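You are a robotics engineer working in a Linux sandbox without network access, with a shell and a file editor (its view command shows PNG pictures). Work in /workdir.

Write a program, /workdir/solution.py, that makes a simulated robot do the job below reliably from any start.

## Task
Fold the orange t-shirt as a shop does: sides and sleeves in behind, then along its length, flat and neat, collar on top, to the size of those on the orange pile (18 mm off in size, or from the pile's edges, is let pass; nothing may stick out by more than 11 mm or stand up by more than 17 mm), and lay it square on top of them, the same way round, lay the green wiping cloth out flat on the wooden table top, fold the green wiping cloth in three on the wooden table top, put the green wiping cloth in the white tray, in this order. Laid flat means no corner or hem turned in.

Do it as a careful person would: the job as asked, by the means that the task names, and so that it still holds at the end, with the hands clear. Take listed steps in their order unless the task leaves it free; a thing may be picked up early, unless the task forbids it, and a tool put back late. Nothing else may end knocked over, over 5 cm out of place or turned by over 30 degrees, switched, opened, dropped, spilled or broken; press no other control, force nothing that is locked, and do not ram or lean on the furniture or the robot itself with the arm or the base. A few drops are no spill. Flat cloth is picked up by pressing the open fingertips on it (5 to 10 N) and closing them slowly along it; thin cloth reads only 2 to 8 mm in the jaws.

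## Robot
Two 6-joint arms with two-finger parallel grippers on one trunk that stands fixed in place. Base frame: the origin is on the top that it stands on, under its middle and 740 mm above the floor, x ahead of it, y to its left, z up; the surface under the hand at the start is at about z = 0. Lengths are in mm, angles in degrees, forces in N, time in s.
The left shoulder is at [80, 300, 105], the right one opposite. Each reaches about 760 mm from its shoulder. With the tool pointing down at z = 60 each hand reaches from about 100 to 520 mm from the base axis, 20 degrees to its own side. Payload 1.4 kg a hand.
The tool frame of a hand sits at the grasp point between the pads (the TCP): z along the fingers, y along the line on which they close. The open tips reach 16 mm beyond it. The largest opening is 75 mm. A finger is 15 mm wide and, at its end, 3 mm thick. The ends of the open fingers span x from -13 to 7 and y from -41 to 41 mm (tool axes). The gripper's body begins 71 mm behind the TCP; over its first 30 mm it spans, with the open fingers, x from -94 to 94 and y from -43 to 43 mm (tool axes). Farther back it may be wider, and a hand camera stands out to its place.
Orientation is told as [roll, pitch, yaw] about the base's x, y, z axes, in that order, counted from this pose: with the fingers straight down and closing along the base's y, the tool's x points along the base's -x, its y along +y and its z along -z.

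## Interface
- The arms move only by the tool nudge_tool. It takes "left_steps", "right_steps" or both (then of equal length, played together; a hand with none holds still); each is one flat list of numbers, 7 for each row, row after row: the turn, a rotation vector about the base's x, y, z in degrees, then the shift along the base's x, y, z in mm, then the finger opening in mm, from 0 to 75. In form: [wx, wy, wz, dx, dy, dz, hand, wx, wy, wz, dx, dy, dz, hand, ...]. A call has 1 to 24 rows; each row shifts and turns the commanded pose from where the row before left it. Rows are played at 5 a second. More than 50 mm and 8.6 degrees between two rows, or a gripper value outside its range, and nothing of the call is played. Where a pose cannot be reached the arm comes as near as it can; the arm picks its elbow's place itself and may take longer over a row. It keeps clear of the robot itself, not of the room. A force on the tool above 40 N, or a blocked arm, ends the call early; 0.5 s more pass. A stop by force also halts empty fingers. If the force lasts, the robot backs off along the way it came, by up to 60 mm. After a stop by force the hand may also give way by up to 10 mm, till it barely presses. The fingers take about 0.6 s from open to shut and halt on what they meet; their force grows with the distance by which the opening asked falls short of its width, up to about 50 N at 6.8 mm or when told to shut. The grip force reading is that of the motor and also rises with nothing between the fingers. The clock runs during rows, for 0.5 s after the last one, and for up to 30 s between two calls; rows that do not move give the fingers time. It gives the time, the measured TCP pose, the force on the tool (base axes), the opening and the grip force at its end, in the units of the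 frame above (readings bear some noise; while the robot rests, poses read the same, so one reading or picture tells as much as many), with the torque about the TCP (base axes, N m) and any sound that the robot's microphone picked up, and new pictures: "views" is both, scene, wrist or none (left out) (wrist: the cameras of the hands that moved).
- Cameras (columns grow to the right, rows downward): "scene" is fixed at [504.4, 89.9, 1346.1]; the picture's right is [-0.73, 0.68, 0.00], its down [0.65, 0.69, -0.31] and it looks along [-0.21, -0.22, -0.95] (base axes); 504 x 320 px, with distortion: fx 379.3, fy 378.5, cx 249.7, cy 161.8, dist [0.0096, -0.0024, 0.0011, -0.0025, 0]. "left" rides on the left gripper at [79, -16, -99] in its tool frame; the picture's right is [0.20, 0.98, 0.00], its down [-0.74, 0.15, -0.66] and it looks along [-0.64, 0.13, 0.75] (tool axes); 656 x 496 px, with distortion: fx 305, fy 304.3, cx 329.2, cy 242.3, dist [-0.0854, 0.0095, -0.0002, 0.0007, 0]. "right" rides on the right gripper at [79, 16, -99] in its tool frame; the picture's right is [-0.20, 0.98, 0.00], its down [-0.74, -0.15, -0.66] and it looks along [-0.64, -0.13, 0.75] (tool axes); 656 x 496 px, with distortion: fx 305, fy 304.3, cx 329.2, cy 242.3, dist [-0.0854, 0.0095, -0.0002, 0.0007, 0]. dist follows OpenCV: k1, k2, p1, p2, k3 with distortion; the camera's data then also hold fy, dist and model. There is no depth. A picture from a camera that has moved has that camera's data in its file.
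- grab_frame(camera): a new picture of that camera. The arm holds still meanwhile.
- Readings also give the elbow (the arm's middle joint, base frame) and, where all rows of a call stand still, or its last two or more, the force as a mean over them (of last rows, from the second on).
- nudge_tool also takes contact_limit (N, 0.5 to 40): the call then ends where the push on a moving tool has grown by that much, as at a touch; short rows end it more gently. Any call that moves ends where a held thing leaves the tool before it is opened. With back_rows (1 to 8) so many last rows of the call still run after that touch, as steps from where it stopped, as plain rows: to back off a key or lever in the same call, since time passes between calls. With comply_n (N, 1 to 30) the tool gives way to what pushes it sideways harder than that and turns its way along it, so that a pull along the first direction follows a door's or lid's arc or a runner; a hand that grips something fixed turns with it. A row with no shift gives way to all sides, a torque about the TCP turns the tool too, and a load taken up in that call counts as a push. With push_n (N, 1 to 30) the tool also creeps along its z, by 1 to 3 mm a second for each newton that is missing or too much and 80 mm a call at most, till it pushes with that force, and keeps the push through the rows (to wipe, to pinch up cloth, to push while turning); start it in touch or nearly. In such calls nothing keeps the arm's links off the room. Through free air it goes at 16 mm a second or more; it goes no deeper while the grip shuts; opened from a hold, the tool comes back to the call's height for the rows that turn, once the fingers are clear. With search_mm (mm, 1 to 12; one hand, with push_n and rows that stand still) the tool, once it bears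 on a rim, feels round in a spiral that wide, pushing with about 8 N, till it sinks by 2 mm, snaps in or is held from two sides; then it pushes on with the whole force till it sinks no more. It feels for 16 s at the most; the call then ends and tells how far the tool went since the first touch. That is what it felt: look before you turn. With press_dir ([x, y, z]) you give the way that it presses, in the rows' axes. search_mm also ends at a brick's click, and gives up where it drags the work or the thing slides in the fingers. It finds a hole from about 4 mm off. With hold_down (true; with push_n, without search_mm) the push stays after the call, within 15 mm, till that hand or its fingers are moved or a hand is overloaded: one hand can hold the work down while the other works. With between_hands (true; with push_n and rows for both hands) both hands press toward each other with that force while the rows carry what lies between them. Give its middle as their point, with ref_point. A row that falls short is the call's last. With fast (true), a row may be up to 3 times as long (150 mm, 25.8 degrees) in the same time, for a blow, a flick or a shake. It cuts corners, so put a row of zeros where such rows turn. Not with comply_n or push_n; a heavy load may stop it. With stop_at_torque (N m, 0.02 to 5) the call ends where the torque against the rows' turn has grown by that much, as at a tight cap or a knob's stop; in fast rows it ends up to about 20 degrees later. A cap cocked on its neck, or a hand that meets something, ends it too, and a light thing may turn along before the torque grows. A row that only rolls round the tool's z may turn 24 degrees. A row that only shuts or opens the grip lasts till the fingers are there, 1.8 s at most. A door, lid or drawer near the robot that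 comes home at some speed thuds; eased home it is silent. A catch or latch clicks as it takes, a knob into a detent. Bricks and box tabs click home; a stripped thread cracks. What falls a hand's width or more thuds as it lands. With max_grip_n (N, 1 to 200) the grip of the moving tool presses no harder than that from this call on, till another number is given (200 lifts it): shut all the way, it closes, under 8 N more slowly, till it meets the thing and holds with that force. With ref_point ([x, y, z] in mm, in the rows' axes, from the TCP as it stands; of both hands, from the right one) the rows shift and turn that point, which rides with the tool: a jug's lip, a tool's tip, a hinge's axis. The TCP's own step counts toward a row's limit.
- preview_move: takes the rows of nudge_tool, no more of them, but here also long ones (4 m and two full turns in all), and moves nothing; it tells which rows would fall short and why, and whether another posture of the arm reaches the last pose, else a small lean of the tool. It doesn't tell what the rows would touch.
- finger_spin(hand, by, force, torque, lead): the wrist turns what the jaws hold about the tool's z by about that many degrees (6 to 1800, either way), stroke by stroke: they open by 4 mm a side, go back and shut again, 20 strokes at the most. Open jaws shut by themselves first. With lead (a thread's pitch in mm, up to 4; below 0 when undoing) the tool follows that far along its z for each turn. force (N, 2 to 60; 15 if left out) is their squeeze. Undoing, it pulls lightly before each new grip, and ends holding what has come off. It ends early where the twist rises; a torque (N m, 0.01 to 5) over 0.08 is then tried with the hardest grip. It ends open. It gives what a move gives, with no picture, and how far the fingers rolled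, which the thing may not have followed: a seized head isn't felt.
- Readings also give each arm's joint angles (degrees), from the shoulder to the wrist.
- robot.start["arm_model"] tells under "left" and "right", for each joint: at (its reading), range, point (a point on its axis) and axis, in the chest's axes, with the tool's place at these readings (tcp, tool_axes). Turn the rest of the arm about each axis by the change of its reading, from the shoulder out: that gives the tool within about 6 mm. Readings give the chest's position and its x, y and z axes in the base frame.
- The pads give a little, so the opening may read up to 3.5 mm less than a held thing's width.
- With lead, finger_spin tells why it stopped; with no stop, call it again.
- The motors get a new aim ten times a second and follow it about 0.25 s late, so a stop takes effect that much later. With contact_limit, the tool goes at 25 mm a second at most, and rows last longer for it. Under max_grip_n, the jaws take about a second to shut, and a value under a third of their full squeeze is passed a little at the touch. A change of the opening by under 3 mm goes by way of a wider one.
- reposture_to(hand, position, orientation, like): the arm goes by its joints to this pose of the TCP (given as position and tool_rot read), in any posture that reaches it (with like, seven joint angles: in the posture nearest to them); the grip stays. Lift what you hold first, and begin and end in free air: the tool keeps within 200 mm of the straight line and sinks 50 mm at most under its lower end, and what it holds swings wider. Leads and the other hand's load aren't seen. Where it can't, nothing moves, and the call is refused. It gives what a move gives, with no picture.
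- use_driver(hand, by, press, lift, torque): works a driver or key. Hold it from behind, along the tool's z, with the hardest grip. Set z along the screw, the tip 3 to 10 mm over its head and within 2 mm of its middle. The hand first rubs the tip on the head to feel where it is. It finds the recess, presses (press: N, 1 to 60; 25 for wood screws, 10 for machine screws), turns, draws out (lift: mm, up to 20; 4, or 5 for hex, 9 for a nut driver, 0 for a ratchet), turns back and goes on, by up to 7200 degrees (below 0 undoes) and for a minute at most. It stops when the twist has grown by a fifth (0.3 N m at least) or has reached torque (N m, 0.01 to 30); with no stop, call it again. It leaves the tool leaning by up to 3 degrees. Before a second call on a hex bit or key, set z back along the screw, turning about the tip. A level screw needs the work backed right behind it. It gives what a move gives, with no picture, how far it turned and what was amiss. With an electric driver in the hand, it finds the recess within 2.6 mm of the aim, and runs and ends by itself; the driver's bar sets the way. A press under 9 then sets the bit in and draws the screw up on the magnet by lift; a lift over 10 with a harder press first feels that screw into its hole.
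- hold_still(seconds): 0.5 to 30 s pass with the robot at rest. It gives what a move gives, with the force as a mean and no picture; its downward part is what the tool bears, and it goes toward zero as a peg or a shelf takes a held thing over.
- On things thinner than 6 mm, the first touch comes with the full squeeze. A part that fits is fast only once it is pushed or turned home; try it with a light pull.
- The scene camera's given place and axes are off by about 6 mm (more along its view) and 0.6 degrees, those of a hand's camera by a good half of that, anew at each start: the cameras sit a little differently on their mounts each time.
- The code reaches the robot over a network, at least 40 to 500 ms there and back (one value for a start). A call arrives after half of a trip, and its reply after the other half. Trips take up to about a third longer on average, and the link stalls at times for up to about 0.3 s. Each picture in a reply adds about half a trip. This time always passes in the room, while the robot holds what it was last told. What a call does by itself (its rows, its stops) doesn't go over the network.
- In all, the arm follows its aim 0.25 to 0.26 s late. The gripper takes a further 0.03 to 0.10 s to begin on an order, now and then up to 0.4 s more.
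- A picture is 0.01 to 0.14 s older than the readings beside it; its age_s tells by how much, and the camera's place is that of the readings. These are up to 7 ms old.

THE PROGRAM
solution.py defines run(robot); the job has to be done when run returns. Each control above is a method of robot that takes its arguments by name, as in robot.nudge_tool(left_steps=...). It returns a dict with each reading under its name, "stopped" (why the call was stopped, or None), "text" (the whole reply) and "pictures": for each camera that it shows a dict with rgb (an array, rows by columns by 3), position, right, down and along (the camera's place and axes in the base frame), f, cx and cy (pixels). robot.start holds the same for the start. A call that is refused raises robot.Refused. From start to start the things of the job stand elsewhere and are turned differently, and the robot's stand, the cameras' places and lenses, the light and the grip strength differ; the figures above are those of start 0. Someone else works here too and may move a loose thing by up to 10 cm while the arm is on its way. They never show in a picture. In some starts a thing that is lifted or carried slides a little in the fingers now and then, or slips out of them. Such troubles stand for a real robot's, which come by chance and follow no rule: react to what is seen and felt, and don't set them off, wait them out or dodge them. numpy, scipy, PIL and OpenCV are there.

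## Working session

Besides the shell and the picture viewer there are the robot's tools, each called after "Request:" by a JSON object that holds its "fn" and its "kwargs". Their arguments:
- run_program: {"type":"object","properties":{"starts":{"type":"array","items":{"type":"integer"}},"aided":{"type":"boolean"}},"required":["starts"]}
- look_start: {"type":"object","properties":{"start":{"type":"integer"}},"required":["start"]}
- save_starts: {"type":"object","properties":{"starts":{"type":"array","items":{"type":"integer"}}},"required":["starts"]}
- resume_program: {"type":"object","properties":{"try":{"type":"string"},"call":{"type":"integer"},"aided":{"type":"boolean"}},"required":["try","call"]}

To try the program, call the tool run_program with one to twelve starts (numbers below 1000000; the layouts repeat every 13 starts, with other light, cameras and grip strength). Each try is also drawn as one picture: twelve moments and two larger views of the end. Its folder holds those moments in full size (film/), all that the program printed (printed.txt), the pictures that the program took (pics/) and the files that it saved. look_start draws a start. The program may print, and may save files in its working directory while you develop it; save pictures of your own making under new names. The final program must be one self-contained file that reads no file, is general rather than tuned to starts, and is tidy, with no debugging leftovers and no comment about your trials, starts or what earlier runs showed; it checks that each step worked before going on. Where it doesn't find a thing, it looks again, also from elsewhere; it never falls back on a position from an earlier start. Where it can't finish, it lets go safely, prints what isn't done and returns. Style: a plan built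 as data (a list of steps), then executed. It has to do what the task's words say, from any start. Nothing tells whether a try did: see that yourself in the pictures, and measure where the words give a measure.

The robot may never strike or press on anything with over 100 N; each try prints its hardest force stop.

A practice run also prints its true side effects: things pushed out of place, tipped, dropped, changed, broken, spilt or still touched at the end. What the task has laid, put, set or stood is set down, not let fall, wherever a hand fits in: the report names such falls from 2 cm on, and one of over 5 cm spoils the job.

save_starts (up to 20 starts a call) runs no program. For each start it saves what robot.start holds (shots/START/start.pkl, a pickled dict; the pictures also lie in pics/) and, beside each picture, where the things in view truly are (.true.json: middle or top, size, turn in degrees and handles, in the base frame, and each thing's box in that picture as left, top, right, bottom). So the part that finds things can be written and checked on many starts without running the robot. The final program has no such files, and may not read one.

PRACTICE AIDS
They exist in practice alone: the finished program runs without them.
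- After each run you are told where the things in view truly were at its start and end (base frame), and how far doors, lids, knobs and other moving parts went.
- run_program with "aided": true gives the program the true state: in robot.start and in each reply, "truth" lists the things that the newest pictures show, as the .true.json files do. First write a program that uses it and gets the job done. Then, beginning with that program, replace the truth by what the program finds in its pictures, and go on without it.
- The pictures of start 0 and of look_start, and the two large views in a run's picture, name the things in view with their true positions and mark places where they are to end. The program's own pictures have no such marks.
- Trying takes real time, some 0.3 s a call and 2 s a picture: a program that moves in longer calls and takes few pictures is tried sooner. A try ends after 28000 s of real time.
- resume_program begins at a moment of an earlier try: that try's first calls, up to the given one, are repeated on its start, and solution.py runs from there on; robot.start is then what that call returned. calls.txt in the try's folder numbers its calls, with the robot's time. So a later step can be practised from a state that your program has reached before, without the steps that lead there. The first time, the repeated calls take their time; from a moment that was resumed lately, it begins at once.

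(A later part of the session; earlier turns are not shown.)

```bash
cd /workdir && cat src/e_hand.py
```

```text
# ---------------------------------------------------------------- handling

HOVER = 42.0
HELD = 0.6
HANDED = {"left": 1, "right": -1}
FREE_TABLE = np.array([380.0, -230.0])
G = dict(slide_force=5.0)


class Setback(Exception):
    """A step did not work out; it may be tried again."""


def check(condition, otherwise):
    if not condition:
        raise Setback(otherwise)


def ease(t):
    return (1 - math.cos(math.pi * t)) / 2


def seek(rig, finder, what, parking=PARKED):
    """What `finder` makes of the first view in which it finds the thing."""
    for picture in rig.views(parking):
        found = finder(picture)
        if found is not None:
            return found
        log("not found", what)  #dev
    raise Setback(what + " is not in sight")


def on_edge(xy, normal):
    """Finds the edge that faces `normal` near a point."""
    frame = Frame(xy, normal)

    def locate(points):
        local = frame.local(points)
        near = local[(np.abs(local[:, 1]) < 14) & (np.abs(local[:, 0]) < 30), 0]
        return frame.place(np.median(near), 0) if len(near) >= 5 else None
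    return locate


def by_corner(xy, normal, toward, back):
    """Finds the point of that edge that lies `back` short of the corner in the direction `toward`."""
    def locate(points):
        edge = on_edge(xy - 12 * along(toward), normal)(points)
        if edge is None:
            return None
        end = on_edge(edge - 24 * along(normal) + (back + 12) * along(toward), toward)(points)
        return edge + (12 if end is None else (end - edge) @ along(toward) - back) * along(toward)
    return locate


def at_tip(xy, normal, inset):
    """Finds the point `inset` inside the outermost one toward `normal` near a point."""
    def locate(points):
        near = points[np.linalg.norm(points - xy, axis=1) < 42]
        reach = near @ along(normal)
        return near[reach > reach.max() - 2].mean(axis=0) - inset * along(normal) if len(near) >= 12 else None
    return locate


class Grip:
    """A pinch: the inner finger rests `bite` inside an edge point, and the outer one comes to it from `outside` that point.

    The hand rolls by up to `scoop` so that the outer finger stays on the table while the inner one is `thickness` above it.
    It presses down with `force`, and inward with `lead` against the outer finger's friction. A hold reads `least` or more.
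    """

    def __init__(self, edge, normal, bite, heading, locate=None, outside=8.0, thickness=4.0, scoop=15.0, lean=0,
                 force=6.0, lead=0.0, least=HELD):
        self.edge, self.normal, self.bite, self.heading = np.array(edge), normal, bite, heading
        self.locate, self.outside = locate or on_edge(edge, normal), outside
        self.thickness, self.scoop, self.lean = thickness, scoop, lean
        self.force, self.lead, self.least = force, lead, least
        self.pose = self.shift = None

    @property
    def span(self):
        return min((self.bite + self.outside) / abs(along(self.heading + 90) @ along(self.normal)), 74)

    @property
    def jaws(self):
        """Where the jaws meet, on the map."""
        return self.edge - self.bite * along(self.normal)


def sight(rig, side, colour):
    hand = rig.read(side)
    return Sighting(rig.look(side), colour, hand, *rig.offsets.at(side, hand.tip), 0.6 * rig.contact(side, hand.tip), rig.droop(hand))


def learn(rig, side, sighting):
    """Keeps what a sighting tells of the map, unless it fits badly or is so far off that the thing must have moved."""
    expected, doubt = rig.offsets.at(side, sighting.pivot)
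    log("reg", side, sighting.pivot, "pred", expected, round(doubt), sighting.error, round(sighting.fit, 2))  #dev
    if sighting.fit > 0.6 and np.linalg.norm(sighting.shift - expected) < 3 * doubt:
        rig.offsets.add(side, sighting.pivot[:2] + sighting.shift, sighting.shift)


def carry(rig, paths, **options):
    """Moves hands that hold cloth, and makes sure that they still do."""
    stop = rig.move(paths, **options)
    show(rig, "carry", paths)  #dev
    check(stop is None, stop)
    check(all(rig.read(side).opening > HELD for side in paths), "the cloth slipped from the fingers")


def settle(rig, goals, speed=80.0):
    """Corrects the hands once for what their readings lag behind the goals."""
    lag = {side: np.clip(rig.read(side).tip - goal.tip, -15, 15) * [1, 1, 0] for side, goal in goals.items()}
    if max(np.linalg.norm(v) for v in lag.values()) > 3:
        rig.move({side: [rig.aim[side].shifted(-lag[side])] for side in goals}, speed=speed)
        show(rig, "settled", goals)  #dev


def pinching_tool(rig, side, grip, rolls=range(0, 46, 5)):
    """The steepest axes with which a hand reaches a grip, its outer finger no higher than its inner one, and their margin."""
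    arm, xy = rig.arms[side], rig.offsets.to_arm(side, grip.jaws)
    inward = -np.sign(along(grip.heading + 90) @ along(grip.normal))
    best, most = None, -math.inf
    for lean, roll in sorted(((lean, roll) for lean in range(grip.lean, 46, 3) for roll in rolls), key=lambda tilt: math.hypot(*tilt)):
        tool, shut = (tool_axes(grip.heading, lean, inward * angle) for angle in (roll, max(roll, grip.scoop)))
        room = min(min(margin, 119 - abs(q[5])) for q, margin in (arm.solve(at_height(xy, HOVER + 8), tool), arm.solve(at_height(xy, 5), shut)))
        if room > most:
            room = min(room, rig.headroom(side, Pose(at_height(xy, 0), shut)) - 3)
        if room > most:
            best, most = tool, room
        if most > 5:
            break
    return best, most


def pinch(rig, patch, grips, sure=True):
    """Takes hold of a cloth with one hand or both; a hand that catches too little tries again, deeper and rolled otherwise."""
    for thicker in (3, -5, None):
        close_on(rig, patch, grips, sure)
        grips = {side: grip for side, grip in grips.items() if rig.read(side).opening < (grip.least if thicker else HELD)}
        if not grips:
            return
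        log("MISS", list(grips))  #dev
        let_go(rig, {side: grip.normal for side, grip in grips.items()}, 22, 8)
        for grip in grips.values():
            grip.bite, grip.thickness = grip.bite + 4, max(grip.thickness + (thicker or 0), 0)
    raise Setback("the fingers shut on nothing")


def close_on(rig, patch, grips, sure):
    """Looks at each grip's place from close by, presses and shuts the fingers there, and leaves that pose in the grip."""
    for side, grip in grips.items():
        grip.shift = rig.offsets.at(side, grip.jaws)[0]
    tools = {side: pinching_tool(rig, side, grip)[0] for side, grip in grips.items()}

    def pose(side, share=0.0, height=0.0):
        grip, tool = grips[side], tools[side]
        opening, sign = grip.span * (1 - share), np.sign(tool[:2, 1] @ along(grip.normal))
        roll = min(math.degrees(math.asin(min(grip.thickness / max(opening, 1), 1))), grip.scoop)
        tool = turn(np.cross(UP, sign * tool[:, 1]), max(roll + math.degrees(math.asin(sign * tool[2, 1])), 0)) @ tool
        outer = sign * tool[:, 1]
        xy = grip.jaws - grip.shift + opening * outer[:2]
        return Pose(at_height(xy, rig.contact(side, xy) + height) - outer * opening / 2, tool, opening)

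    def pressed(side, share, effort=1.0):
        grip = grips[side]
        lead = -grip.lead * min(4 * share, 1) * along(grip.normal)
        return rig.pressing(side, pose(side, share).shifted(-lag[side]), effort * grip.force, lead)

    stop = rig.travel({side: pose(side, 0, HOVER) for side in grips})
    show(rig, "above", grips)  #dev
    check(stop is None, stop)
    for side, grip in grips.items():
        sighting = sight(rig, side, patch.colour)
        align(patch, [sighting])
        if sure:
            learn(rig, side, sighting)
        edge = grip.locate(sighting.cast(patch.level)[0])
        log("edge", side, grip.edge, edge, "head", round(grip.heading), "tool", tools[side][:, 2].round(2).tolist(), "normal", round(grip.normal), "fit", round(sighting.fit, 2))  #dev
        check(edge is not None or sighting.fit > 0.6 or not sure, "the cloth is not where it was seen")
        grip.edge, grip.shift = grip.edge if edge is None else edge, sighting.shift
    rig.move({side: [pose(side, 0, 26), pose(side, 0, 14)] for side in grips})
    lag = {side: np.clip(rig.read(side).tip - rig.aim[side].tip, -12, 12) * [1, 1, 0] for side in grips}
    rig.move({side: [pressed(side, 0, 0), pressed(side, 0, 0.8)] for side in grips})
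    show(rig, "press", grips); [wrist(rig, s, "press") for s in grips if SEE]  #dev
    shares = np.linspace(0, 1, math.ceil(min(grip.span for grip in grips.values()) / 6) + 1)[1:]
    rig.move({side: [pressed(side, share) for share in shares] for side in grips}, speed=400)
    show(rig, "shut", grips); [wrist(rig, s, "shut") for s in grips if SEE]  #dev
    for side, grip in grips.items():
        grip.pose = pose(side, 1)
    rig.move({side: [grip.pose.shifted(8 * UP)] for side, grip in grips.items()})
    show(rig, "held", grips)  #dev


def let_go(rig, ways, opening=22.0, slide=30.0):
    """Opens each hand, its lower finger staying put, and draws it away: first level toward the heading given, then up."""
    def path(side):
        start, way = rig.aim[side], at_height(along(ways[side]), 0)
        rise = abs(start.tool[2, 1]) * opening / 2
        return [start.shifted(way + rise * UP, opening), start.shifted(slide * way + (rise + 2) * UP, opening),
                start.shifted((slide + 6) * way + 55 * UP, opening)]

    if rig.move({side: path(side) for side in ways}, grip_speed=60, speed=120):
        rig.move({side: path(side) for side in ways}, grip_speed=60, speed=120)
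    show(rig, "free", ways)  #dev


def put_down(rig):
    """Lowers whatever the hands hold to the free part of the table, lets go, and raises the hands."""
    shut = [side for side in SIDES if rig.aim[side].opening < 5]
    holding = [side for side in shut if rig.read(side).opening > HELD]
    if holding:
        middle = np.mean([rig.aim[side].tip for side in shut], axis=0)
        way = FREE_TABLE - middle[:2] if middle[1] > -60 else np.zeros(2)
        if way.any():
            for shift in (0 * way, way):
                rig.move({side: [rig.tilted(side, rig.aim[side].tip[:2] + shift, 340, rig.aim[side].tool)] for side in shut})
        rig.move({side: [rig.tilted(side, rig.aim[side].tip[:2], 20, rig.aim[side].tool)] for side in holding})
        let_go(rig, {side: 90 * HANDED[side] for side in holding})
    low = [side for side in SIDES if rig.aim[side].tip[2] < 120]
    if low:
        rig.move({side: [rig.tilted(side, rig.aim[side].tip[:2], 125, rig.aim[side].tool, 22)] for side in low})


def slide(rig, side, stations, speed):
    """Presses shut fingertips on a cloth and draws it over the table, through stations of a map point and a heading."""
    spots = [(rig.offsets.to_arm(side, xy), heading) for xy, heading in stations]
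    poses = [rig.tilted(side, xy, rig.contact(side, xy), tool_axes(heading), 0) for xy, heading in spots]
    stop = rig.travel({side: poses[0].shifted(55 * UP)})
    stop = stop or rig.move({side: [poses[0]] + [rig.pressing(side, pose, G["slide_force"]) for pose in poses] + [poses[-1].shifted(55 * UP)]}, speed=speed)
    show(rig, "slid", [side])  #dev
    check(stop is None, stop)


def held_tool(side, heading, spin=0.0, tilt=0.0):
    """A hand on a side edge, turned about the upright by `spin` and leaning outward by `tilt`."""
    return turn(at_height(along(heading), 0), -HANDED[side] * tilt) @ tool_axes(heading + spin)


def pitched(tool, heading, degrees):
    """The axes with the fingertips swung toward a heading."""
    return turn(at_height(along(heading + 90), 0), -degrees) @ tool


class Berth:
    """Where a folded cloth is to lie: on a block at the height `top`. The grippers' bodies keep above the height `rim`."""

    def __init__(self, block, top, rim):
        self.block, self.top, self.rim, self.shifts = block, top, rim, {}

    def pose(self, rig, side, u, v, z, tool):
        """A pose whose place and axes are given in the block's frame."""
        xy, tool = self.block.frame.place(u, v), turn(UP, self.block.frame.heading) @ tool
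        shift = rig.offsets.at(side, xy)[0] + self.shifts.get(side, 0)
        return rig.tilted(side, xy - shift, self.top + z + rig.contact(side, xy), tool, 0)

    def survey(self, rig):
        """The left hand looks at the block from above."""
        stop = rig.travel({"left": self.pose(rig, "left", 0, -35, 135, tool_axes(-90, -18))})
        show(rig, "survey")  #dev
        check(stop is None, stop)
        sighting, before = sight(rig, "left", self.block.colour), self.block.pose
        align(self.block, [sighting])
        log("block", before, self.block.pose, [(t["centre"], t["yaw"]) for t in rig.reply.get("truth", []) if t["name"].startswith(("folded", "white"))])  #dev
        check(sighting.fit > 0.5 and np.linalg.norm((self.block.pose - before)[:2]) < 45, "the place for the cloth is not where it was seen")
        learn(rig, "left", sighting)
        self.shifts["left"] = sighting.shift - rig.offsets.at("left", self.block.pose)[0]


def corner_grip(patch, frame, u, side, toward, back, angle=90, **more):
    """A grip on a folded cloth's side edge, `back` short of its end at u; it closes at `angle` to the way toward that end."""
    sign = HANDED[side]
    edge = frame.place(u - toward * back, sign * side_of(patch, frame, u - toward * 35, sign))
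    normal, outward = frame.heading + sign * (90 + toward * (angle - 90)), frame.heading + 90 * sign
    return Grip(edge, normal, heading=normal - 90 * sign, locate=by_corner(edge, outward, frame.heading + 90 - 90 * toward, back), **more)


def hand_over(rig, grips, frame, length, berth, drag, drop, twist=0.0, pitch=45.0, tension=6.0):
    """Lifts a folded cloth by one end till it hangs, sets its free end on the berth and draws it out from there.

    The right hand turns by `twist` at the last, which keeps its camera off the berth.
    """
    local = {side: frame.local(grip.jaws) + [0, tension * HANDED[side]] for side, grip in grips.items()}
    tools = {side: turn(UP, -frame.heading) @ grip.pose.tool for side, grip in grips.items()}
    end = np.sign(local["left"][0])
    hang = length / 2 + end * np.mean([at[0] for at in local.values()])
    log("jaws", local, "hang", round(hang))  #dev

    def lifted(side, share, z):
        start = grips[side].pose
        xy = start.tip[:2] + [-0.6 * end * hang * share ** 2, tension * HANDED[side]] @ frame.axes
        return rig.tilted(side, xy, z, pitched(start.tool, frame.heading, end * pitch * min(1.5 * share, 1)), 0)

    def laid(side, short, z):
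        late = np.clip((120 - z) / 90, 0, 1) * (end > 0)
        tool = turn(UP, twist * late * (side == "right")) @ pitched(tools[side], 0, end * pitch * (1 - late))
        return berth.pose(rig, side, local[side][0] - end * short, local[side][1], z, tool)

    carry(rig, {side: [lifted(side, share, 15 + share * hang) for share in (0.12, 0.3, 0.5, 0.75, 1)]
                + [lifted(side, 1, berth.rim + hang + 30)] for side in grips}, speed=170)
    snap(rig, "hang"); [wrist(rig, s, "hang") for s in grips if SEE]  #dev
    rig.obstacles[berth.block] = berth.rim
    carry(rig, {side: [laid(side, hang + drag, hang + berth.rim - berth.top + 25)] for side in grips}, speed=200)
    path = [(hang + drag, hang + 8), *np.linspace((hang - 4, hang - 10), (40, drop + 18), 7), (14, drop + 4), (0, drop)]
    carry(rig, {side: [laid(side, short, z) for short, z in path] for side in grips}, speed=130)
    settle(rig, {side: laid(side, 0, drop) for side in grips})
    snap(rig, "laid", z=berth.top); [wrist(rig, s, "laid") for s in grips if SEE]  #dev
```

```bash
cd /workdir && cat src/f_shirt.py
```

```text
# --------------------------------------------------------------- the shirt

PILE_OUTLINE = ((122, 88), (100, 96), (50, 103), (-10, 107), (-75, 108), (-102, 98), (-120, 84))
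PILE_TOP, PACKET_THICKNESS = 41.0, 24.0
STRIP_Z, PACKET_Z = 7.0, 10.0
HALF_WIDTH = 99.0


class Job:
    """What is known so far about the things on the table."""

    def __init__(self):
        self.pile = Block("orange", PILE_OUTLINE, 6.0, 33.0)
        self.shirt_at = self.axis = self.green_at = self.tray = None
        self.stacked = False


def find_shirt(rig, job, level):
    """The shirt's patch on the table map; the pile is found along with it."""
    pile = job.pile

    def shirt_in(picture):
        eye = picture.position
        above = eye[:2] + (TABLE.points().reshape(-1, 2) - eye[:2]) * (eye[2] - pile.level) / (eye[2] - level)
        clear = pile.pose is None or pile.distance(above, eye, pile.pose).reshape(TABLE.shape) > 5
        found = picture.patches("orange", level, 100000 if job.shirt_at is None else 30000, clear)
        near = [patch for patch in found if job.shirt_at is None or np.linalg.norm(patch.centre - job.shirt_at) < 200]
        return near[0] if near else None

    def pile_in(picture):
        inside = picture.mapped(picture.score["orange"] > 0, pile.level) & (shirt.field > 12)
        before = pile.pose
        if pile.search(inside, picture.mapped(picture.wood, pile.level) & ~inside, np.arange(-42, 43, 3)) < 0.25:
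            pile.pose = before
            return None
        align(pile, [Sighting(picture, "orange")])
        return pile

    shirt = seek(rig, shirt_in, "the shirt")
    job.shirt_at = shirt.centre
    rig.obstacles[seek(rig, pile_in, "the pile")] = PILE_TOP
    return shirt


def find_axis(rig, job, sign):
    """The shirt, and its axis: from its symmetry while it is spread, later from its folded left edge if that has moved."""
    shirt = find_shirt(rig, job, CLOTH_Z)
    axis, misfit = shirt_frame(shirt) if sign > 0 else (job.axis, 0)
    if sign < 0:
        top = axis.local(shirt.outline)[:, 0].min()
        offset, slope = fit_line([(u, side_of(shirt, axis, top + u, 1) - HALF_WIDTH - 4) for u in np.linspace(70, 440, 12)])
        if max(abs(top), abs(offset), abs(offset + 480 * slope)) > 22:
            axis = Frame(axis.place(top, offset), axis.heading + math.degrees(slope))
    if job.axis is None or misfit < 3.5 and (sign < 0 or cuff_of(shirt, axis, sign)):
        job.axis = axis
    return shirt, job.axis


def side_is_in(rig, job, sign):
    shirt, axis = find_axis(rig, job, sign)
    log("side", sign, axis.origin, round(axis.heading, 1), profile(shirt, axis))  #dev
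    return (axis.local(shirt.outline)[:, 1] * sign).max() < HALF_WIDTH + 26


def fold_edge(rig, line, sign):
    """Offset and slope of a side fold's edge from its line, outward; None if the arm hides too much of it."""
    picture = rig.look("scene")
    local = line.local(picture.on_level(picture.edge_pixels("orange"), STRIP_Z)) * [1, sign]
    local = local[(local[:, 0] > 60) & (local[:, 0] < 470) & (np.abs(local[:, 1] - 8) < 38)]
    if len(local) < 18 or np.ptp(local[:, 0]) < 160:
        return None
    offset, slope = fit_line(local)
    return offset + 2, slope


def fold_side(rig, job, sign, drop):
    """Takes a sleeve by its cuff, or else what sticks out most, and lays it over in a low arc, which draws the side along."""
    (shirt, axis), side, short = find_axis(rig, job, sign), "right", 18.0
    cuff, normal = cuff_of(shirt, axis, sign), axis.heading + 90 * sign
    edge = np.mean(cuff, axis=0) if cuff else shirt.outermost(normal)
    if cuff:
        normal = heading_of(cuff[1] - cuff[0]) + 90 * sign
    grip = Grip(edge, normal, 28, wrap(normal + 90, 180), outside=12, thickness=3, scoop=10)
    pinch(rig, shirt, {side: grip})

    line = Frame(axis.place(0, sign * HALF_WIDTH), axis.heading)
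    u, v = line.local(grip.jaws)
    start, z = grip.pose.tip[:2], grip.pose.tip[2]
    end, inward = rig.offsets.to_arm(side, line.place(u, -sign * max(sign * v - short, 20))), -sign * line.axes[1]
    heading = wrap(2 * line.heading - grip.heading)

    def pose(xy, height, share=1.0):
        tool = tool_axes(grip.heading + wrap(heading - grip.heading) * share, 0, sign * 25 * min(1, 1.5 * share))
        return rig.tilted(side, xy, z + height, tool, 0)

    carry(rig, {side: [pose(start + (end - start) * ease(t), 10 + (drop - 3) * t + 0.38 * abs(v) * math.sin(math.pi * t), ease(t))
                       for t in np.linspace(0.1, 1, 10)]})
    for gain in (0.8, 1.0):
        edge = fold_edge(rig, line, sign)
        log("fold edge", edge)  #dev
        if edge is None:
            end = end + inward * short * (gain < 1)
            break
        offset, slope = edge
        end = end + inward * np.clip(2 * gain * (offset + slope * u), -4, 45) - line.axes[0] * np.clip(1.6 * slope * abs(v), -20, 20)
        carry(rig, {side: [pose(end, drop + 7 * (gain < 1))]}, speed=80)
    rig.move({side: [pose(end, drop)]}, speed=80)
    let_go(rig, {side: heading - 90 * sign}, 20, 55)


def find_strip(rig, job):
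    """The shirt with both sides in, its length and its width. The job's axis then runs from its collar to its hem."""
    strip = find_shirt(rig, job, STRIP_Z)
    frame, length, width = box_frame(strip, job.axis.heading)
    check(length > 420 and width < 2 * HALF_WIDTH + 45, "the shirt does not lie in a strip")
    job.axis = Frame(frame.place(-length / 2, 0), frame.heading)
    return strip, length, width


def strip_reach(rig, axis, length, width):
    """How near a strip's shoulder lies to the right arm, and how far its hem from the left one."""
    return (np.linalg.norm(axis.place(42, -width / 2 + 10) - rig.arms["right"].base[:2]),
            np.linalg.norm(axis.place(length - 45, width / 2 - 10) - rig.arms["left"].base[:2]))


def strip_in_reach(rig, job):
    strip, length, width = find_strip(rig, job)
    near, far = strip_reach(rig, job.axis, length, width)
    log("strip", job.axis.origin, round(job.axis.heading, 1), round(length), round(width), "near", round(near), "far", round(far), profile(strip, job.axis))  #dev
    return near > 187 and far < 690


def swing_strip(rig, job):
    """Slides the hem end of the strip to the left, as far as the pile lets it, till both hands reach both of its ends."""
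    _, length, width = find_strip(rig, job)
    pivot, pile = job.axis.place(0.15 * length, 0), job.pile
    for heading in np.arange(0, 24.0):
        goal = Frame(pivot - 0.15 * length * along(heading), heading)
        while strip_reach(rig, goal, length, width)[0] < 208:
            goal = Frame(goal.place(3, 0), heading)
        edge = np.array([goal.place(u, width / 2) for u in np.linspace(0, length, 12)])
        if pile.distance(edge, at_height(pile.pose, 1000), pile.pose).min() < 45 or strip_reach(rig, goal, length, width)[1] < 645:
            break
    start, end = (frame.place(0.75 * length, width / 2 - 25) for frame in (job.axis, goal))
    heading, way = rig.arms["right"].outward((start + end) / 2), end - start + 11 * unit(end - start)
    slide(rig, "right", [(start + way * t, heading + (goal.heading - job.axis.heading) * t) for t in np.linspace(0, 1, 6)], 120)
    job.shirt_at = goal.place(length / 2, 0)


def hem_ahead(rig, side, frame, u, v):
    """How far beyond u a hand's camera sees the hem, by that hand's own readings; None if it does not see it."""
    sighting = sight(rig, side, "orange")
    local = (frame.local(sighting.cast(STRIP_Z)[0] - sighting.shift) - [u, v]) * [1, HANDED[side]]
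    near = local[(np.abs(local[:, 0]) < 30) & (local[:, 1] > -70) & (local[:, 1] < 8), 0]
    return float(np.median(near)) if len(near) >= 25 else None


def fold_length(rig, job, spin=75.0, bite=20, beyond=-2.0, thickness=6.0, back=30, wider=4.0, release=(30, 30)):
    """Both hands take the shoulders and lay them on the hem."""
    strip, length, _ = find_strip(rig, job)
    frame, grips = job.axis, {}
    for side, sign in HANDED.items():
        normal, edge = frame.heading + 90 * sign, frame.place(back, sign * side_of(strip, frame, back + 16, sign))
        grips[side] = Grip(edge, normal, bite, frame.heading, by_corner(edge, normal, frame.heading + 180, back),
                           outside=10, thickness=thickness, force=5.0, lead=2.0 * (side == "left"))
    pinch(rig, strip, grips)
    local = {side: frame.local(grip.jaws) for side, grip in grips.items()}
    middle = (side_of(strip, frame, length - 40, 1) - side_of(strip, frame, length - 40, -1)) / 2
    log("jaws", local, middle)  #dev
    hems = {side: rig.offsets.to_arm(side, frame.place(length, middle / 2 + local[side][1] + sign * wider)) for side, sign in HANDED.items()}

    def pose(side, t):
        start, end = grips[side].pose.tip, hems[side] + (beyond - local[side][0]) * frame.axes[0]
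        z = start[2] + 10 + 16 * t + 80 * max(math.sin(math.pi * t), 0) ** 0.7
        lean = 30 * min(1, 4 * t) * (1 if side == "right" else min(1, 2.5 * (1 - t)))
        tool = held_tool(side, frame.heading, HANDED[side] * spin * min(1, 2 * t), lean)
        return rig.tilted(side, start[:2] + (end - start[:2]) * ease(t), z, tool, 0)

    carry(rig, {side: [pose(side, t) for t in np.linspace(0, 0.74, 11)[1:]] for side in SIDES}, speed=190)
    seen = {side: hem_ahead(rig, side, frame, *frame.local(hems[side])) for side in SIDES}
    log("hem", seen)  #dev
    known = [gap for gap in seen.values() if gap is not None] or [0.0]
    for side, gap in seen.items():
        hems[side] += (np.mean(known) if gap is None else gap) * frame.axes[0]
    carry(rig, {side: [pose(side, t) for t in np.linspace(0.74, 1, 5)[1:]] for side in SIDES}, speed=150)
    settle(rig, {side: pose(side, 1) for side in SIDES})
    let_go(rig, {"left": frame.heading, "right": frame.heading - 45}, *release)
    [wrist(rig, s, "landed") for s in SIDES]  #dev
    job.shirt_at = frame.place(0.75 * length, 0)


def find_packet(rig, job):
    """The shirt folded in half, its middle with the heading from fold to collar, its length and its width."""
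    packet = find_shirt(rig, job, PACKET_Z).hull()
    frame, length, width = box_frame(packet, job.axis.heading)
    log("packet", frame.origin, round(frame.heading, 1), round(length), round(width), round(packet.area / length / width, 2))  #dev
    check(abs(length - job.pile.length) < 45 and abs(width - job.pile.width) < 40, "the shirt is not folded to the pile's size")
    return packet, frame, length, width


def is_halved(rig, job):
    return bool(find_packet(rig, job))


def is_turned(rig, job):
    return abs(wrap(find_packet(rig, job)[1].heading - 190)) < 28


def turn_round(rig, job, inside=28, final=384.0):
    """Presses on the packet's fold and tows it through a half circle, so that its collar end comes to face the robot."""
    (_, frame, length, _), radius = find_packet(rig, job), 170.0
    first = 180 + wrap(frame.heading - 90) + 90
    axle, goal = frame.place(inside + radius - length / 2, 0), np.array([378.0, min(-205.0, job.pile.pose[1] - 340)])
    course = heading_of(goal - axle) % 360
    if first > 240 or np.linalg.norm(goal - axle) < 60:
        course = first
    stations = [(axle, a) for a in np.linspace(first, course, 3)]
    stations += [(axle + (goal - axle) * t, course) for t in np.linspace(0.2, 1, 5)]
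    stations += [(goal, a) for a in np.linspace(course, final, 14)[1:]]
    try:
        slide(rig, "right", [(centre + radius * along(a), a - 268) for centre, a in stations], 200)
    finally:
        hand = rig.read("right")
        job.axis = Frame(hand.tip[:2], heading_of(hand.tool[:, 1]) - 10)
        job.shirt_at = job.axis.place(90, 0)


PINCHES = {"side": (90, 25, 22, 12), "diag": (50, 5, 30, 10), "skew": (125, 42, 27, 17)}


def stack(rig, job, kinds=("side", "side"), thickness=8, scoop=28, lead=2.0, twist=0.0, pitch=45.0, drag=30, drop=14, tension=6,
          release=(30, 25)):
    """Both hands lift the packet by the corners of its fold and draw it out on the pile."""
    packet, frame, length, width = find_packet(rig, job)
    frame, grips = Frame(frame.origin, frame.heading + 180), {}
    berth = Berth(job.pile, PILE_TOP, PILE_TOP + PACKET_THICKNESS / 2)
    berth.survey(rig)
    for side in SIDES:
        angle, back, bite, outside = PINCHES[kinds[side == "right"]]
        grips[side] = corner_grip(packet, frame, length / 2, side, 1, back, angle, bite=bite, outside=outside, thickness=thickness,
                                  scoop=scoop, lead=lead, least=2.5)
    pinch(rig, packet, grips)
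    hand_over(rig, grips, frame, length, berth, drag, drop, twist, pitch, tension)
    let_go(rig, {"left": job.pile.frame.heading + 90, "right": job.pile.frame.heading - 120}, *release)
    job.stacked, rig.obstacles[job.pile] = True, PILE_TOP + 40
    inspect_pile(rig, job)  #dev


def is_stacked(rig, job):
    """Whether the shirt was laid on the pile, and nothing orange lies beside that."""
    if not job.stacked:
        return False
    pile = Block("orange", PILE_OUTLINE, 6.0, PILE_TOP + 0.7 * PACKET_THICKNESS)

    def spread(picture):
        found = [patch for patch in picture.patches("orange", pile.level, 3000) if np.linalg.norm(patch.centre - job.pile.pose[:2]) < 600]
        return max((pile.distance(patch.outline, picture.position, job.pile.pose).max() for patch in found), default=None)

    beyond = seek(rig, spread, "the pile")
    log("beyond the pile", round(beyond))  #dev
    return beyond < 40
```

```bash
cd /workdir && cat src/g_green.py
```

```text
# --------------------------------------------------------- the green cloth

CLOTH_LONG, CLOTH_SHORT = 378.0, 247.0
CLOTH_AREA = CLOTH_LONG * CLOTH_SHORT
MAT = Frame((446.0, -244.0), 12.0)
MAT_NEAR = -187.0
TRAY_OUTLINE = ((90, 155), (-90, 155))
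TRAY_RIM = 25.0
G.update(inset=16.0, bite=8.0, outside=24.0, force=7.0, lead=2.5, thickness=1.5, scoop=6.0, drop=12.0, opening=24.0, slide=25.0,
         roll=35.0, pitch=45.0, speed=260.0, drag=55.0, fold_drop=14.0, arc=85.0, fold_roll=25.0, fold_bite=18.0)


class Tip:
    """A convex point of an outline; `square` says from 0 to 1 how much it looks like one of the cloth's own corners."""

    def __init__(self, xy, normal, angle=90.0, square=1.0):
        self.xy, self.normal, self.angle, self.square = xy, normal, angle, square


def tips_of(patch):
    ring = ndimage.gaussian_filter1d(patch.outline, 1.2, axis=0, mode="wrap")
    run = np.r_[0, np.cumsum(np.linalg.norm(np.diff(ring, axis=0), axis=1))]

    def at(offset):
        return np.column_stack([np.interp(run + offset, run, ring[:, k], period=run[-1] + 2) for k in (0, 1)])

    def angle(a, b):
        return np.degrees(np.arccos(np.clip((a * b).sum(1) / np.linalg.norm(a, axis=1) / np.linalg.norm(b, axis=1), -1, 1)))

    near, wide = angle(at(22) - ring, at(-22) - ring), angle(at(50) - at(10), at(-50) - at(-10))
    sharp = np.where(patch.distance((at(22) + at(-22)) / 2) < 0, near, 180)
    middle = (at(40) + at(-40)) / 2
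    tips = []
    for k in np.nonzero((sharp < 145) & (sharp == ndimage.minimum_filter1d(sharp, 25, mode="wrap")))[0]:
        square = math.exp(-(max(wide[k] - 92, 0) / 20) ** 2 - (max(85 - wide[k], 0) / 50) ** 2 - (max(near[k] - 106, 0) / 10) ** 2)
        tips.append(Tip(ring[k], heading_of(ring[k] - middle[k]), near[k], square))
    return tips


def green_in(picture):
    found = picture.patches("green", CLOTH_Z, 4000)
    return found[0] if found else None


def find_green(rig, job):
    """Looks at the green cloth with the right arm swung away from it."""
    def parking():
        return PARKED_AHEAD if job.green_at is None or job.green_at[1] < -470 else PARKED

    for _ in range(2):
        used = parking()
        cloth = seek(rig, green_in, "the green cloth", used)
        job.green_at = cloth.centre
        if parking() is used:
            break
    return cloth


def tip_grips(rig, side, tip, layers=1, line=None):
    """The pinches on a tip that the arm can make, as (cost, grip, the arm's skeleton), cheapest first.

    `line` is the heading from the right hand to the left one; pinches that close across it are preferred.
    """
    arm, found = rig.arms[side], []
    start = tip.xy - G["inset"] * along(tip.normal)
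    radial = arm.outward(start)
    if side == "left" and np.linalg.norm(start - rig.arms["right"].base[:2]) < 150:
        return found
    for heading in radial + np.arange(-112.5, 113, 7.5):
        skew = wrap(heading + 90 - tip.normal, 180)
        grip = Grip(start, tip.normal + skew, G["bite"] + 5 * (layers - 1), heading, at_tip(tip.xy, tip.normal, G["inset"]),
                    G["outside"], G["thickness"] * layers, G["scoop"] + 2 * layers, force=G["force"], lead=G["lead"])
        jaws = rig.offsets.to_arm(side, grip.jaws)
        if abs(skew) > 50 or np.linalg.norm(jaws - arm.base[:2]) < 140 + 50 * max(math.cos(math.radians(heading - radial)), 0):
            continue
        tool, room = pinching_tool(rig, side, grip, [0])
        if room > 5:
            cost = abs(skew) if line is None else 0.4 * abs(skew) + 0.6 * min(abs(wrap(heading - line - 180)), 110)
            cost += 0.7 * math.degrees(math.acos(min(-tool[2, 2], 1))) + 0.05 * abs(heading - radial)
            found.append((cost, grip, rig.skeleton(side, Pose(at_height(jaws, 20), tool))))
    return sorted(found, key=lambda choice: choice[0])


def pair_grips(choices):
    """The cheapest of both hands' choices that keep the arms apart; None if there are none."""
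    for left, right in sorted(((a, b) for a in choices["left"] for b in choices["right"]), key=lambda pair: pair[0][0] + pair[1][0]):
        if spatial.distance.cdist(left[2], right[2]).min() > 118:
            return {"left": left[1], "right": right[1]}
    return None


class Edge:
    """The line between two tips of the cloth, with how much it looks like one of the cloth's own edges that the hands can take."""

    def __init__(self, cloth, left, right):
        self.tips = {"left": left, "right": right}
        self.line, span = heading_of(left.xy - right.xy), np.linalg.norm(left.xy - right.xy)
        ahead = Frame(right.xy, self.line - 90).local(cloth.outline)[:, 0]
        self.leads = ahead.max() < -ahead.min()
        overhang, hollow = min(ahead.max(), -ahead.min()), cloth.distance(np.linspace(left.xy, right.xy, 9)[2:-1]).max()
        short, long = (math.exp(-((span - side + 10) / 28) ** 2) for side in (CLOTH_SHORT, CLOTH_LONG))
        self.neat = not self.leads and min(left.square, right.square, short) > 0.5 and cloth.area > 0.7 * CLOTH_AREA
        slant = wrap(self.line - 90 - MAT.heading)
        self.worth = left.square + right.square + max(short, 0.7 * long) - overhang / 60 - hollow / 60 - abs(slant) / 400 + 0.4 * self.neat
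        if not (-112 < slant < 85 and 150 < span < 400):
            self.worth = -math.inf

    def grips(self, rig, side):
        return tip_grips(rig, side, self.tips[side], 1 + (self.tips[side].square < 0.3), self.line)


def best_edge(rig, cloth, held=None):
    """The most promising edge and the grips on its ends, one of which the left hand may hold already; else None."""
    tips = tips_of(cloth)
    lefts = [Tip(held.jaws + 18 * along(held.normal), held.normal)] if held else tips
    for edge in sorted((Edge(cloth, a, b) for a in lefts for b in tips if a is not b), key=lambda edge: -edge.worth)[:5]:
        if edge.worth > 0.7:
            left = [(0, held, rig.skeleton("left", rig.aim["left"]))] if held else edge.grips(rig, "left")
            grips = left and pair_grips({"left": left, "right": edge.grips(rig, "right")})
            log("pair", [(t.xy.round().tolist(), round(t.square, 2)) for t in edge.tips.values()], round(edge.worth, 2), "neat", edge.neat, "leads", edge.leads, bool(grips))  #dev
            if grips:
                return edge, grips
    return None


def lay_by_two(rig, grips, way, flips):
    """Lifts the cloth between both hands, draws it taut, and lays it out along the mat, away from the robot or, with way -1, toward it.

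    Where the cloth `flips` over, or the fingers cannot lean with it, they turn till they close across it.
    """
    starts = {side: rig.aim[side].tip[:2] for side in SIDES}
    across, centre = starts["left"] - starts["right"], (starts["left"] + starts["right"]) / 2
    slant, width = wrap(heading_of(across) - 90 - MAT.heading), np.linalg.norm(across)
    spins, headings = {}, {}
    for side, grip in grips.items():
        relative = wrap(grip.heading - MAT.heading - slant)
        spins[side] = (90 * np.sign(relative - 8) - relative) * (flips or way < 0) - slant
        grip.heading = rig.arms[side].outward(starts[side]) + wrap(grip.heading - rig.arms[side].outward(starts[side]))
    log("lay", way, "flips", flips, "slant", round(slant), {s: (round(g.heading), round(spins[s])) for s, g in grips.items()})  #dev

    def poses(centre, z, width, pitch, share=1.0):
        frame, goals = Frame(centre, MAT.heading + slant * (1 - share)), {}
        for side, sign in HANDED.items():
            xy = frame.place(0, sign * width / 2)
            radial = rig.arms[side].outward(xy)
            headings[side] = np.clip(grips[side].heading + spins[side] * share, radial - 102, radial + 102)
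            room = max(np.linalg.norm(xy - rig.arms[side].base[:2]) - 130, 0) / 3.5 if side == "right" or way < 0 else max(xy[0] - 190, 0) / 2.5
            tool = pitched(tool_axes(headings[side]), frame.heading - 35 * sign * (way < 0), min(pitch, room))
            goals[side] = rig.tilted(side, xy, z, tool, 0)
        return goals

    def follow(rows, speed):
        carry(rig, {side: [row[side] for row in rows] for side in SIDES}, speed=speed)

    def course(width):
        """How far the cloth hangs down from hands that far apart, and where they begin and end to lay it."""
        depth = float(np.interp(width, (265, 305), (CLOTH_LONG - 15, CLOTH_SHORT - 15)))
        ends = (MAT_NEAR - 50, depth - 143) if way > 0 else (MAT_NEAR + 15 + depth + G["drag"], MAT_NEAR + 15)
        return depth, *(rig.offsets.to_arm("right", MAT.place(u, 114 - width / 2)) for u in ends)

    pitch = G["pitch"] if way > 0 else G["roll"]
    depth, first, last = course(width)
    follow([poses(centre + (first - centre) * ease(t), 25 + depth * min(1, 1.4 * t) ** 0.8, width, pitch * t, ease(t))
            for t in np.linspace(0, 1, 9)[1:]], 320)
    for _ in range(10):
        width += 16
        follow([poses(course(width)[1], depth + 25, width, pitch)], 150)
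        reached = np.linalg.norm(rig.read("left").tip - rig.read("right").tip)
        log("taut", round(width), round(reached))  #dev
        if width - reached > 19 or reached > 420:
            break
    width = reached + 8
    depth, first, last = course(width)
    floor = G["drop"] + rig.contact("left", last)
    heights = np.interp(np.linspace(0, 1, 11), (0, 0.3, 1), (depth + 20, depth - 45, floor))
    follow([poses(first + (last - first) * t, z, width, pitch) for t, z in zip(np.linspace(0, 1, 11), heights)], G["speed"])
    snap(rig, "laid") if SEE else None; [wrist(rig, s, "glaid") for s in SIDES if SEE and way < 0]  #dev
    for side, grip in grips.items():
        grip.heading, grip.normal = headings[side], MAT.heading + 90 * HANDED[side]
        grip.edge = rig.read(side).tip[:2] + rig.offsets.at(side, last)[0] + grip.bite * along(grip.normal)


def trail(rig, grip):
    """The right hand hangs the cloth from its grip and trails it over the table. Gives the cloth, its tail end and their length."""
    length = math.hypot(CLOTH_LONG, CLOTH_SHORT)
    first, last = np.array([325.0, 20.0]), np.array([275.0, -595.0])
    carry(rig, {"right": [rig.pose("right", grip.pose.tip[:2], 120, grip.heading, 0)]}, speed=300)
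    stop = rig.travel({"right": rig.pose("right", (grip.pose.tip[:2] + [420, -220]) / 2, length - 60, None, 0)})
    stop = stop or rig.travel({"right": rig.pose("right", first, length, None, 0)})
    check(stop is None, stop)
    carry(rig, {"right": [rig.pose("right", first + (last - first) * t, 16 + (length - 16) * (1 - t) ** 1.1, None, 0)
                          for t in np.linspace(0, 1, 9)[1:]]}, speed=320)
    grip.heading = rig.arms["right"].outward(last)
    grip.normal = grip.heading - 90
    kite = green_in(rig.look("scene"))
    check(kite is not None, "the trailed cloth is not in sight")
    head = rig.read("right").tip[:2] + rig.offsets.at("right", last)[0]
    end = kite.outline[np.argmax(np.linalg.norm(kite.outline - head, axis=1))]
    behind = kite.points[np.linalg.norm(kite.points - end, axis=1) < 55].mean(axis=0)
    log("tail", end, round(np.linalg.norm(end - head)))  #dev
    return kite, Tip(end, heading_of(end - behind)), np.linalg.norm(end - head)


def take_heap(rig, cloth):
    """The right hand takes the sharpest tip of a heap, or else its middle."""
    choices = [(tip, *options[0]) for tip in tips_of(cloth) if tip.xy[1] > -700
               for options in [tip_grips(rig, "right", tip, 3)] if options]
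    if choices:
        grip = min(choices, key=lambda c: c[0].angle - 0.25 * np.linalg.norm(c[0].xy - cloth.centre) + 0.1 * c[1])[2]
        close_on(rig, cloth, {"right": grip}, False)
        if rig.read("right").opening > HELD:
            return grip
        let_go(rig, {"right": grip.normal}, 22, 8)
    middle = cloth.points[np.argmin(cloth.distance(cloth.points))]
    heading = rig.arms["right"].outward(middle)
    grip = Grip(middle, heading + 90, 25, heading, lambda points: None, outside=25, thickness=0, force=G["force"], lead=G["lead"])
    pinch(rig, cloth, {"right": grip}, False)
    return grip


def take_tail(rig, side, kite, tail):
    options = tip_grips(rig, side, tail, 2)
    check(options, "the green cloth's tail is out of reach")
    pinch(rig, kite, {side: options[0][1]}, False)
    return options[0][1]


def open_up(rig, cloth):
    """Gets hold of the ends of an edge.

    The tail of the trailed cloth is a corner; trailed from there, its tail is the opposite corner. Laid out from both of
    these, the cloth shows its other two.
    """
    grip = take_heap(rig, cloth)
    for enough in (385, 360, 0):
        kite, tail, length = trail(rig, grip)
        if length > enough:
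            break
        let_go(rig, {"right": -90})
        grip = take_tail(rig, "right", kite, tail)
    held = take_tail(rig, "left", kite, tail)
    lay_by_two(rig, {"left": held, "right": grip}, 1, False)
    let_go(rig, {"right": -90}, 40, 10)
    rig.park({"right": PARKED["right"]})
    cloth = green_in(rig.look("scene"))
    found = cloth and best_edge(rig, cloth, held)
    check(found, "the green cloth shows no corner next to the one in the hand")
    pinch(rig, cloth, {"right": found[1]["right"]}, False)
    return found


def lay_flat(rig, job):
    """Hangs the cloth from the ends of an edge and draws it out on the mat.

    Laid away from the robot, its near corners come out whole; laid toward the robot from these, all of them do.
    """
    cloth = find_green(rig, job)
    log("green", cloth.centre, round(cloth.area / CLOTH_AREA, 2), [(t.xy.round().tolist(), round(t.angle), round(t.square, 2)) for t in tips_of(cloth)])  #dev
    found = best_edge(rig, cloth) if cloth.area > G.get("least_area", 0.4) * CLOTH_AREA else None
    job.green_at = MAT.origin
    if found:
        pinch(rig, cloth, found[1], False)
    edge, grips = found or open_up(rig, cloth)
    way = -1 if edge.neat else 1
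    lay_by_two(rig, grips, way, not edge.leads and not edge.neat)
    let_go(rig, {side: MAT.heading + sign * (50 if way > 0 else 150) for side, sign in HANDED.items()}, G["opening"], G["slide"])


def lies_in_thirds(rig, job, thirds):
    """Whether the cloth lies on the mat as an oblong of its full width and so many thirds of its length, with whole corners."""
    cloth = find_green(rig, job)
    frame, length, width = box_frame(cloth, MAT.heading)
    gaps = cloth.distance([frame.place(u * length / 2, v * width / 2) for u in (-1, 1) for v in (-1, 1)])
    near, aside = MAT.local(frame.place(-length / 2, 0))
    log("thirds", thirds, round(near), round(aside), round(frame.heading), round(length), round(width), round(cloth.area / length / width, 3), gaps)  #dev
    slack = 11 if thirds == 3 else 22
    return (abs(length - CLOTH_LONG * thirds / 3) < slack + 3 and abs(width - CLOTH_SHORT) < slack + 2 and gaps.max() < slack
            and cloth.area > (1 - slack / 200) * length * width
            and abs(near - MAT_NEAR - 30) < 65 and abs(aside) < 60 and abs(frame.heading - MAT.heading) < 20)


def fold_in_three(rig, job):
    """Both hands take the side edges a third from the far end and lay them on the near end; the far third trails on top."""
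    cloth = find_green(rig, job)
    frame, length, width = box_frame(cloth, MAT.heading)
    line, grips = length / 6, {}
    for side, sign in HANDED.items():
        edge = frame.place(line, sign * side_of(cloth, frame, line, sign))
        grips[side] = Grip(edge, frame.heading + 90 * sign, G["fold_bite"], frame.heading, outside=12, thickness=G["thickness"],
                           scoop=G["scoop"] + 4, force=G["force"], lead=G["lead"])
    pinch(rig, cloth, grips)
    ends = {side: rig.offsets.to_arm(side, frame.place(9 - length / 2, frame.local(grip.jaws)[1] + 4 * HANDED[side]))
            for side, grip in grips.items()}

    def pose(side, t):
        xy = grips[side].pose.tip[:2] + (ends[side] - grips[side].pose.tip[:2]) * ease(t) + 4 * math.sin(math.pi * t) * HANDED[side] * frame.axes[1]
        z = rig.contact(side, xy) + 8 + (G["fold_drop"] - 8) * t + G["arc"] * math.sin(math.pi * t)
        return rig.tilted(side, xy, z, held_tool(side, frame.heading, 0, 10 + (G["fold_roll"] - 10) * t), 0)

    carry(rig, {side: [pose(side, t) for t in np.linspace(0, 1, 13)[1:]] for side in SIDES}, speed=150)
    settle(rig, {side: pose(side, 1) for side in SIDES})
    let_go(rig, {side: frame.heading + 90 * sign for side, sign in HANDED.items()}, 22, 25)
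    [wrist(rig, s, "ffreed") for s in SIDES]  #dev


def find_tray(rig):
    tray, xy = Block("white", TRAY_OUTLINE, 0.0, TRAY_RIM), TABLE.points()
    within = (xy[..., 0] > 90) & (xy[..., 1] < 440) & (np.linalg.norm(xy - rig.arms["left"].base[:2], axis=2) < 600)

    def tray_in(picture):
        white = picture.mapped(picture.score["white"] > 0, 20)
        if tray.search(white & within, picture.mapped(picture.wood, 20) & ~white, np.arange(-44, 45, 4)) < 0.35:
            return None
        align(tray, [Sighting(picture, "white")])
        return tray

    return seek(rig, tray_in, "the tray")


def into_tray(rig, job):
    """Both hands lift the folded cloth by its near corners and draw it out in the tray."""
    job.tray, cloth = find_tray(rig), find_green(rig, job)
    frame, length, _ = box_frame(cloth, MAT.heading)
    berth = Berth(job.tray, 4.0, TRAY_RIM + 4)
    berth.survey(rig)
    grips = {side: corner_grip(cloth, frame, -length / 2, side, -1, 26, bite=22, outside=12, thickness=4, scoop=15,
                               force=G["force"], lead=G["lead"], least=2.0) for side in SIDES}
    pinch(rig, cloth, grips)
    hand_over(rig, grips, frame, length, berth, 12, 14, pitch=28)
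    let_go(rig, {side: job.tray.frame.heading + 90 * sign for side, sign in HANDED.items()}, 22, 8)
    inspect_tray(rig, job)  #dev


def is_in_tray(rig, job):
    """Whether the green cloth lies wholly inside the tray's rim, about as large as when it was folded."""
    if job.tray is None:
        return False
    cloth = seek(rig, green_in, "the green cloth", PARKED_RIGHT)
    beyond = (np.abs(job.tray.frame.local(cloth.outline)) - [job.tray.length / 2, job.tray.width / 2]).max()
    log("beyond the tray", round(beyond), round(3 * cloth.area / CLOTH_AREA, 2))  #dev
    return beyond < 8 and cloth.area < 0.45 * CLOTH_AREA
```

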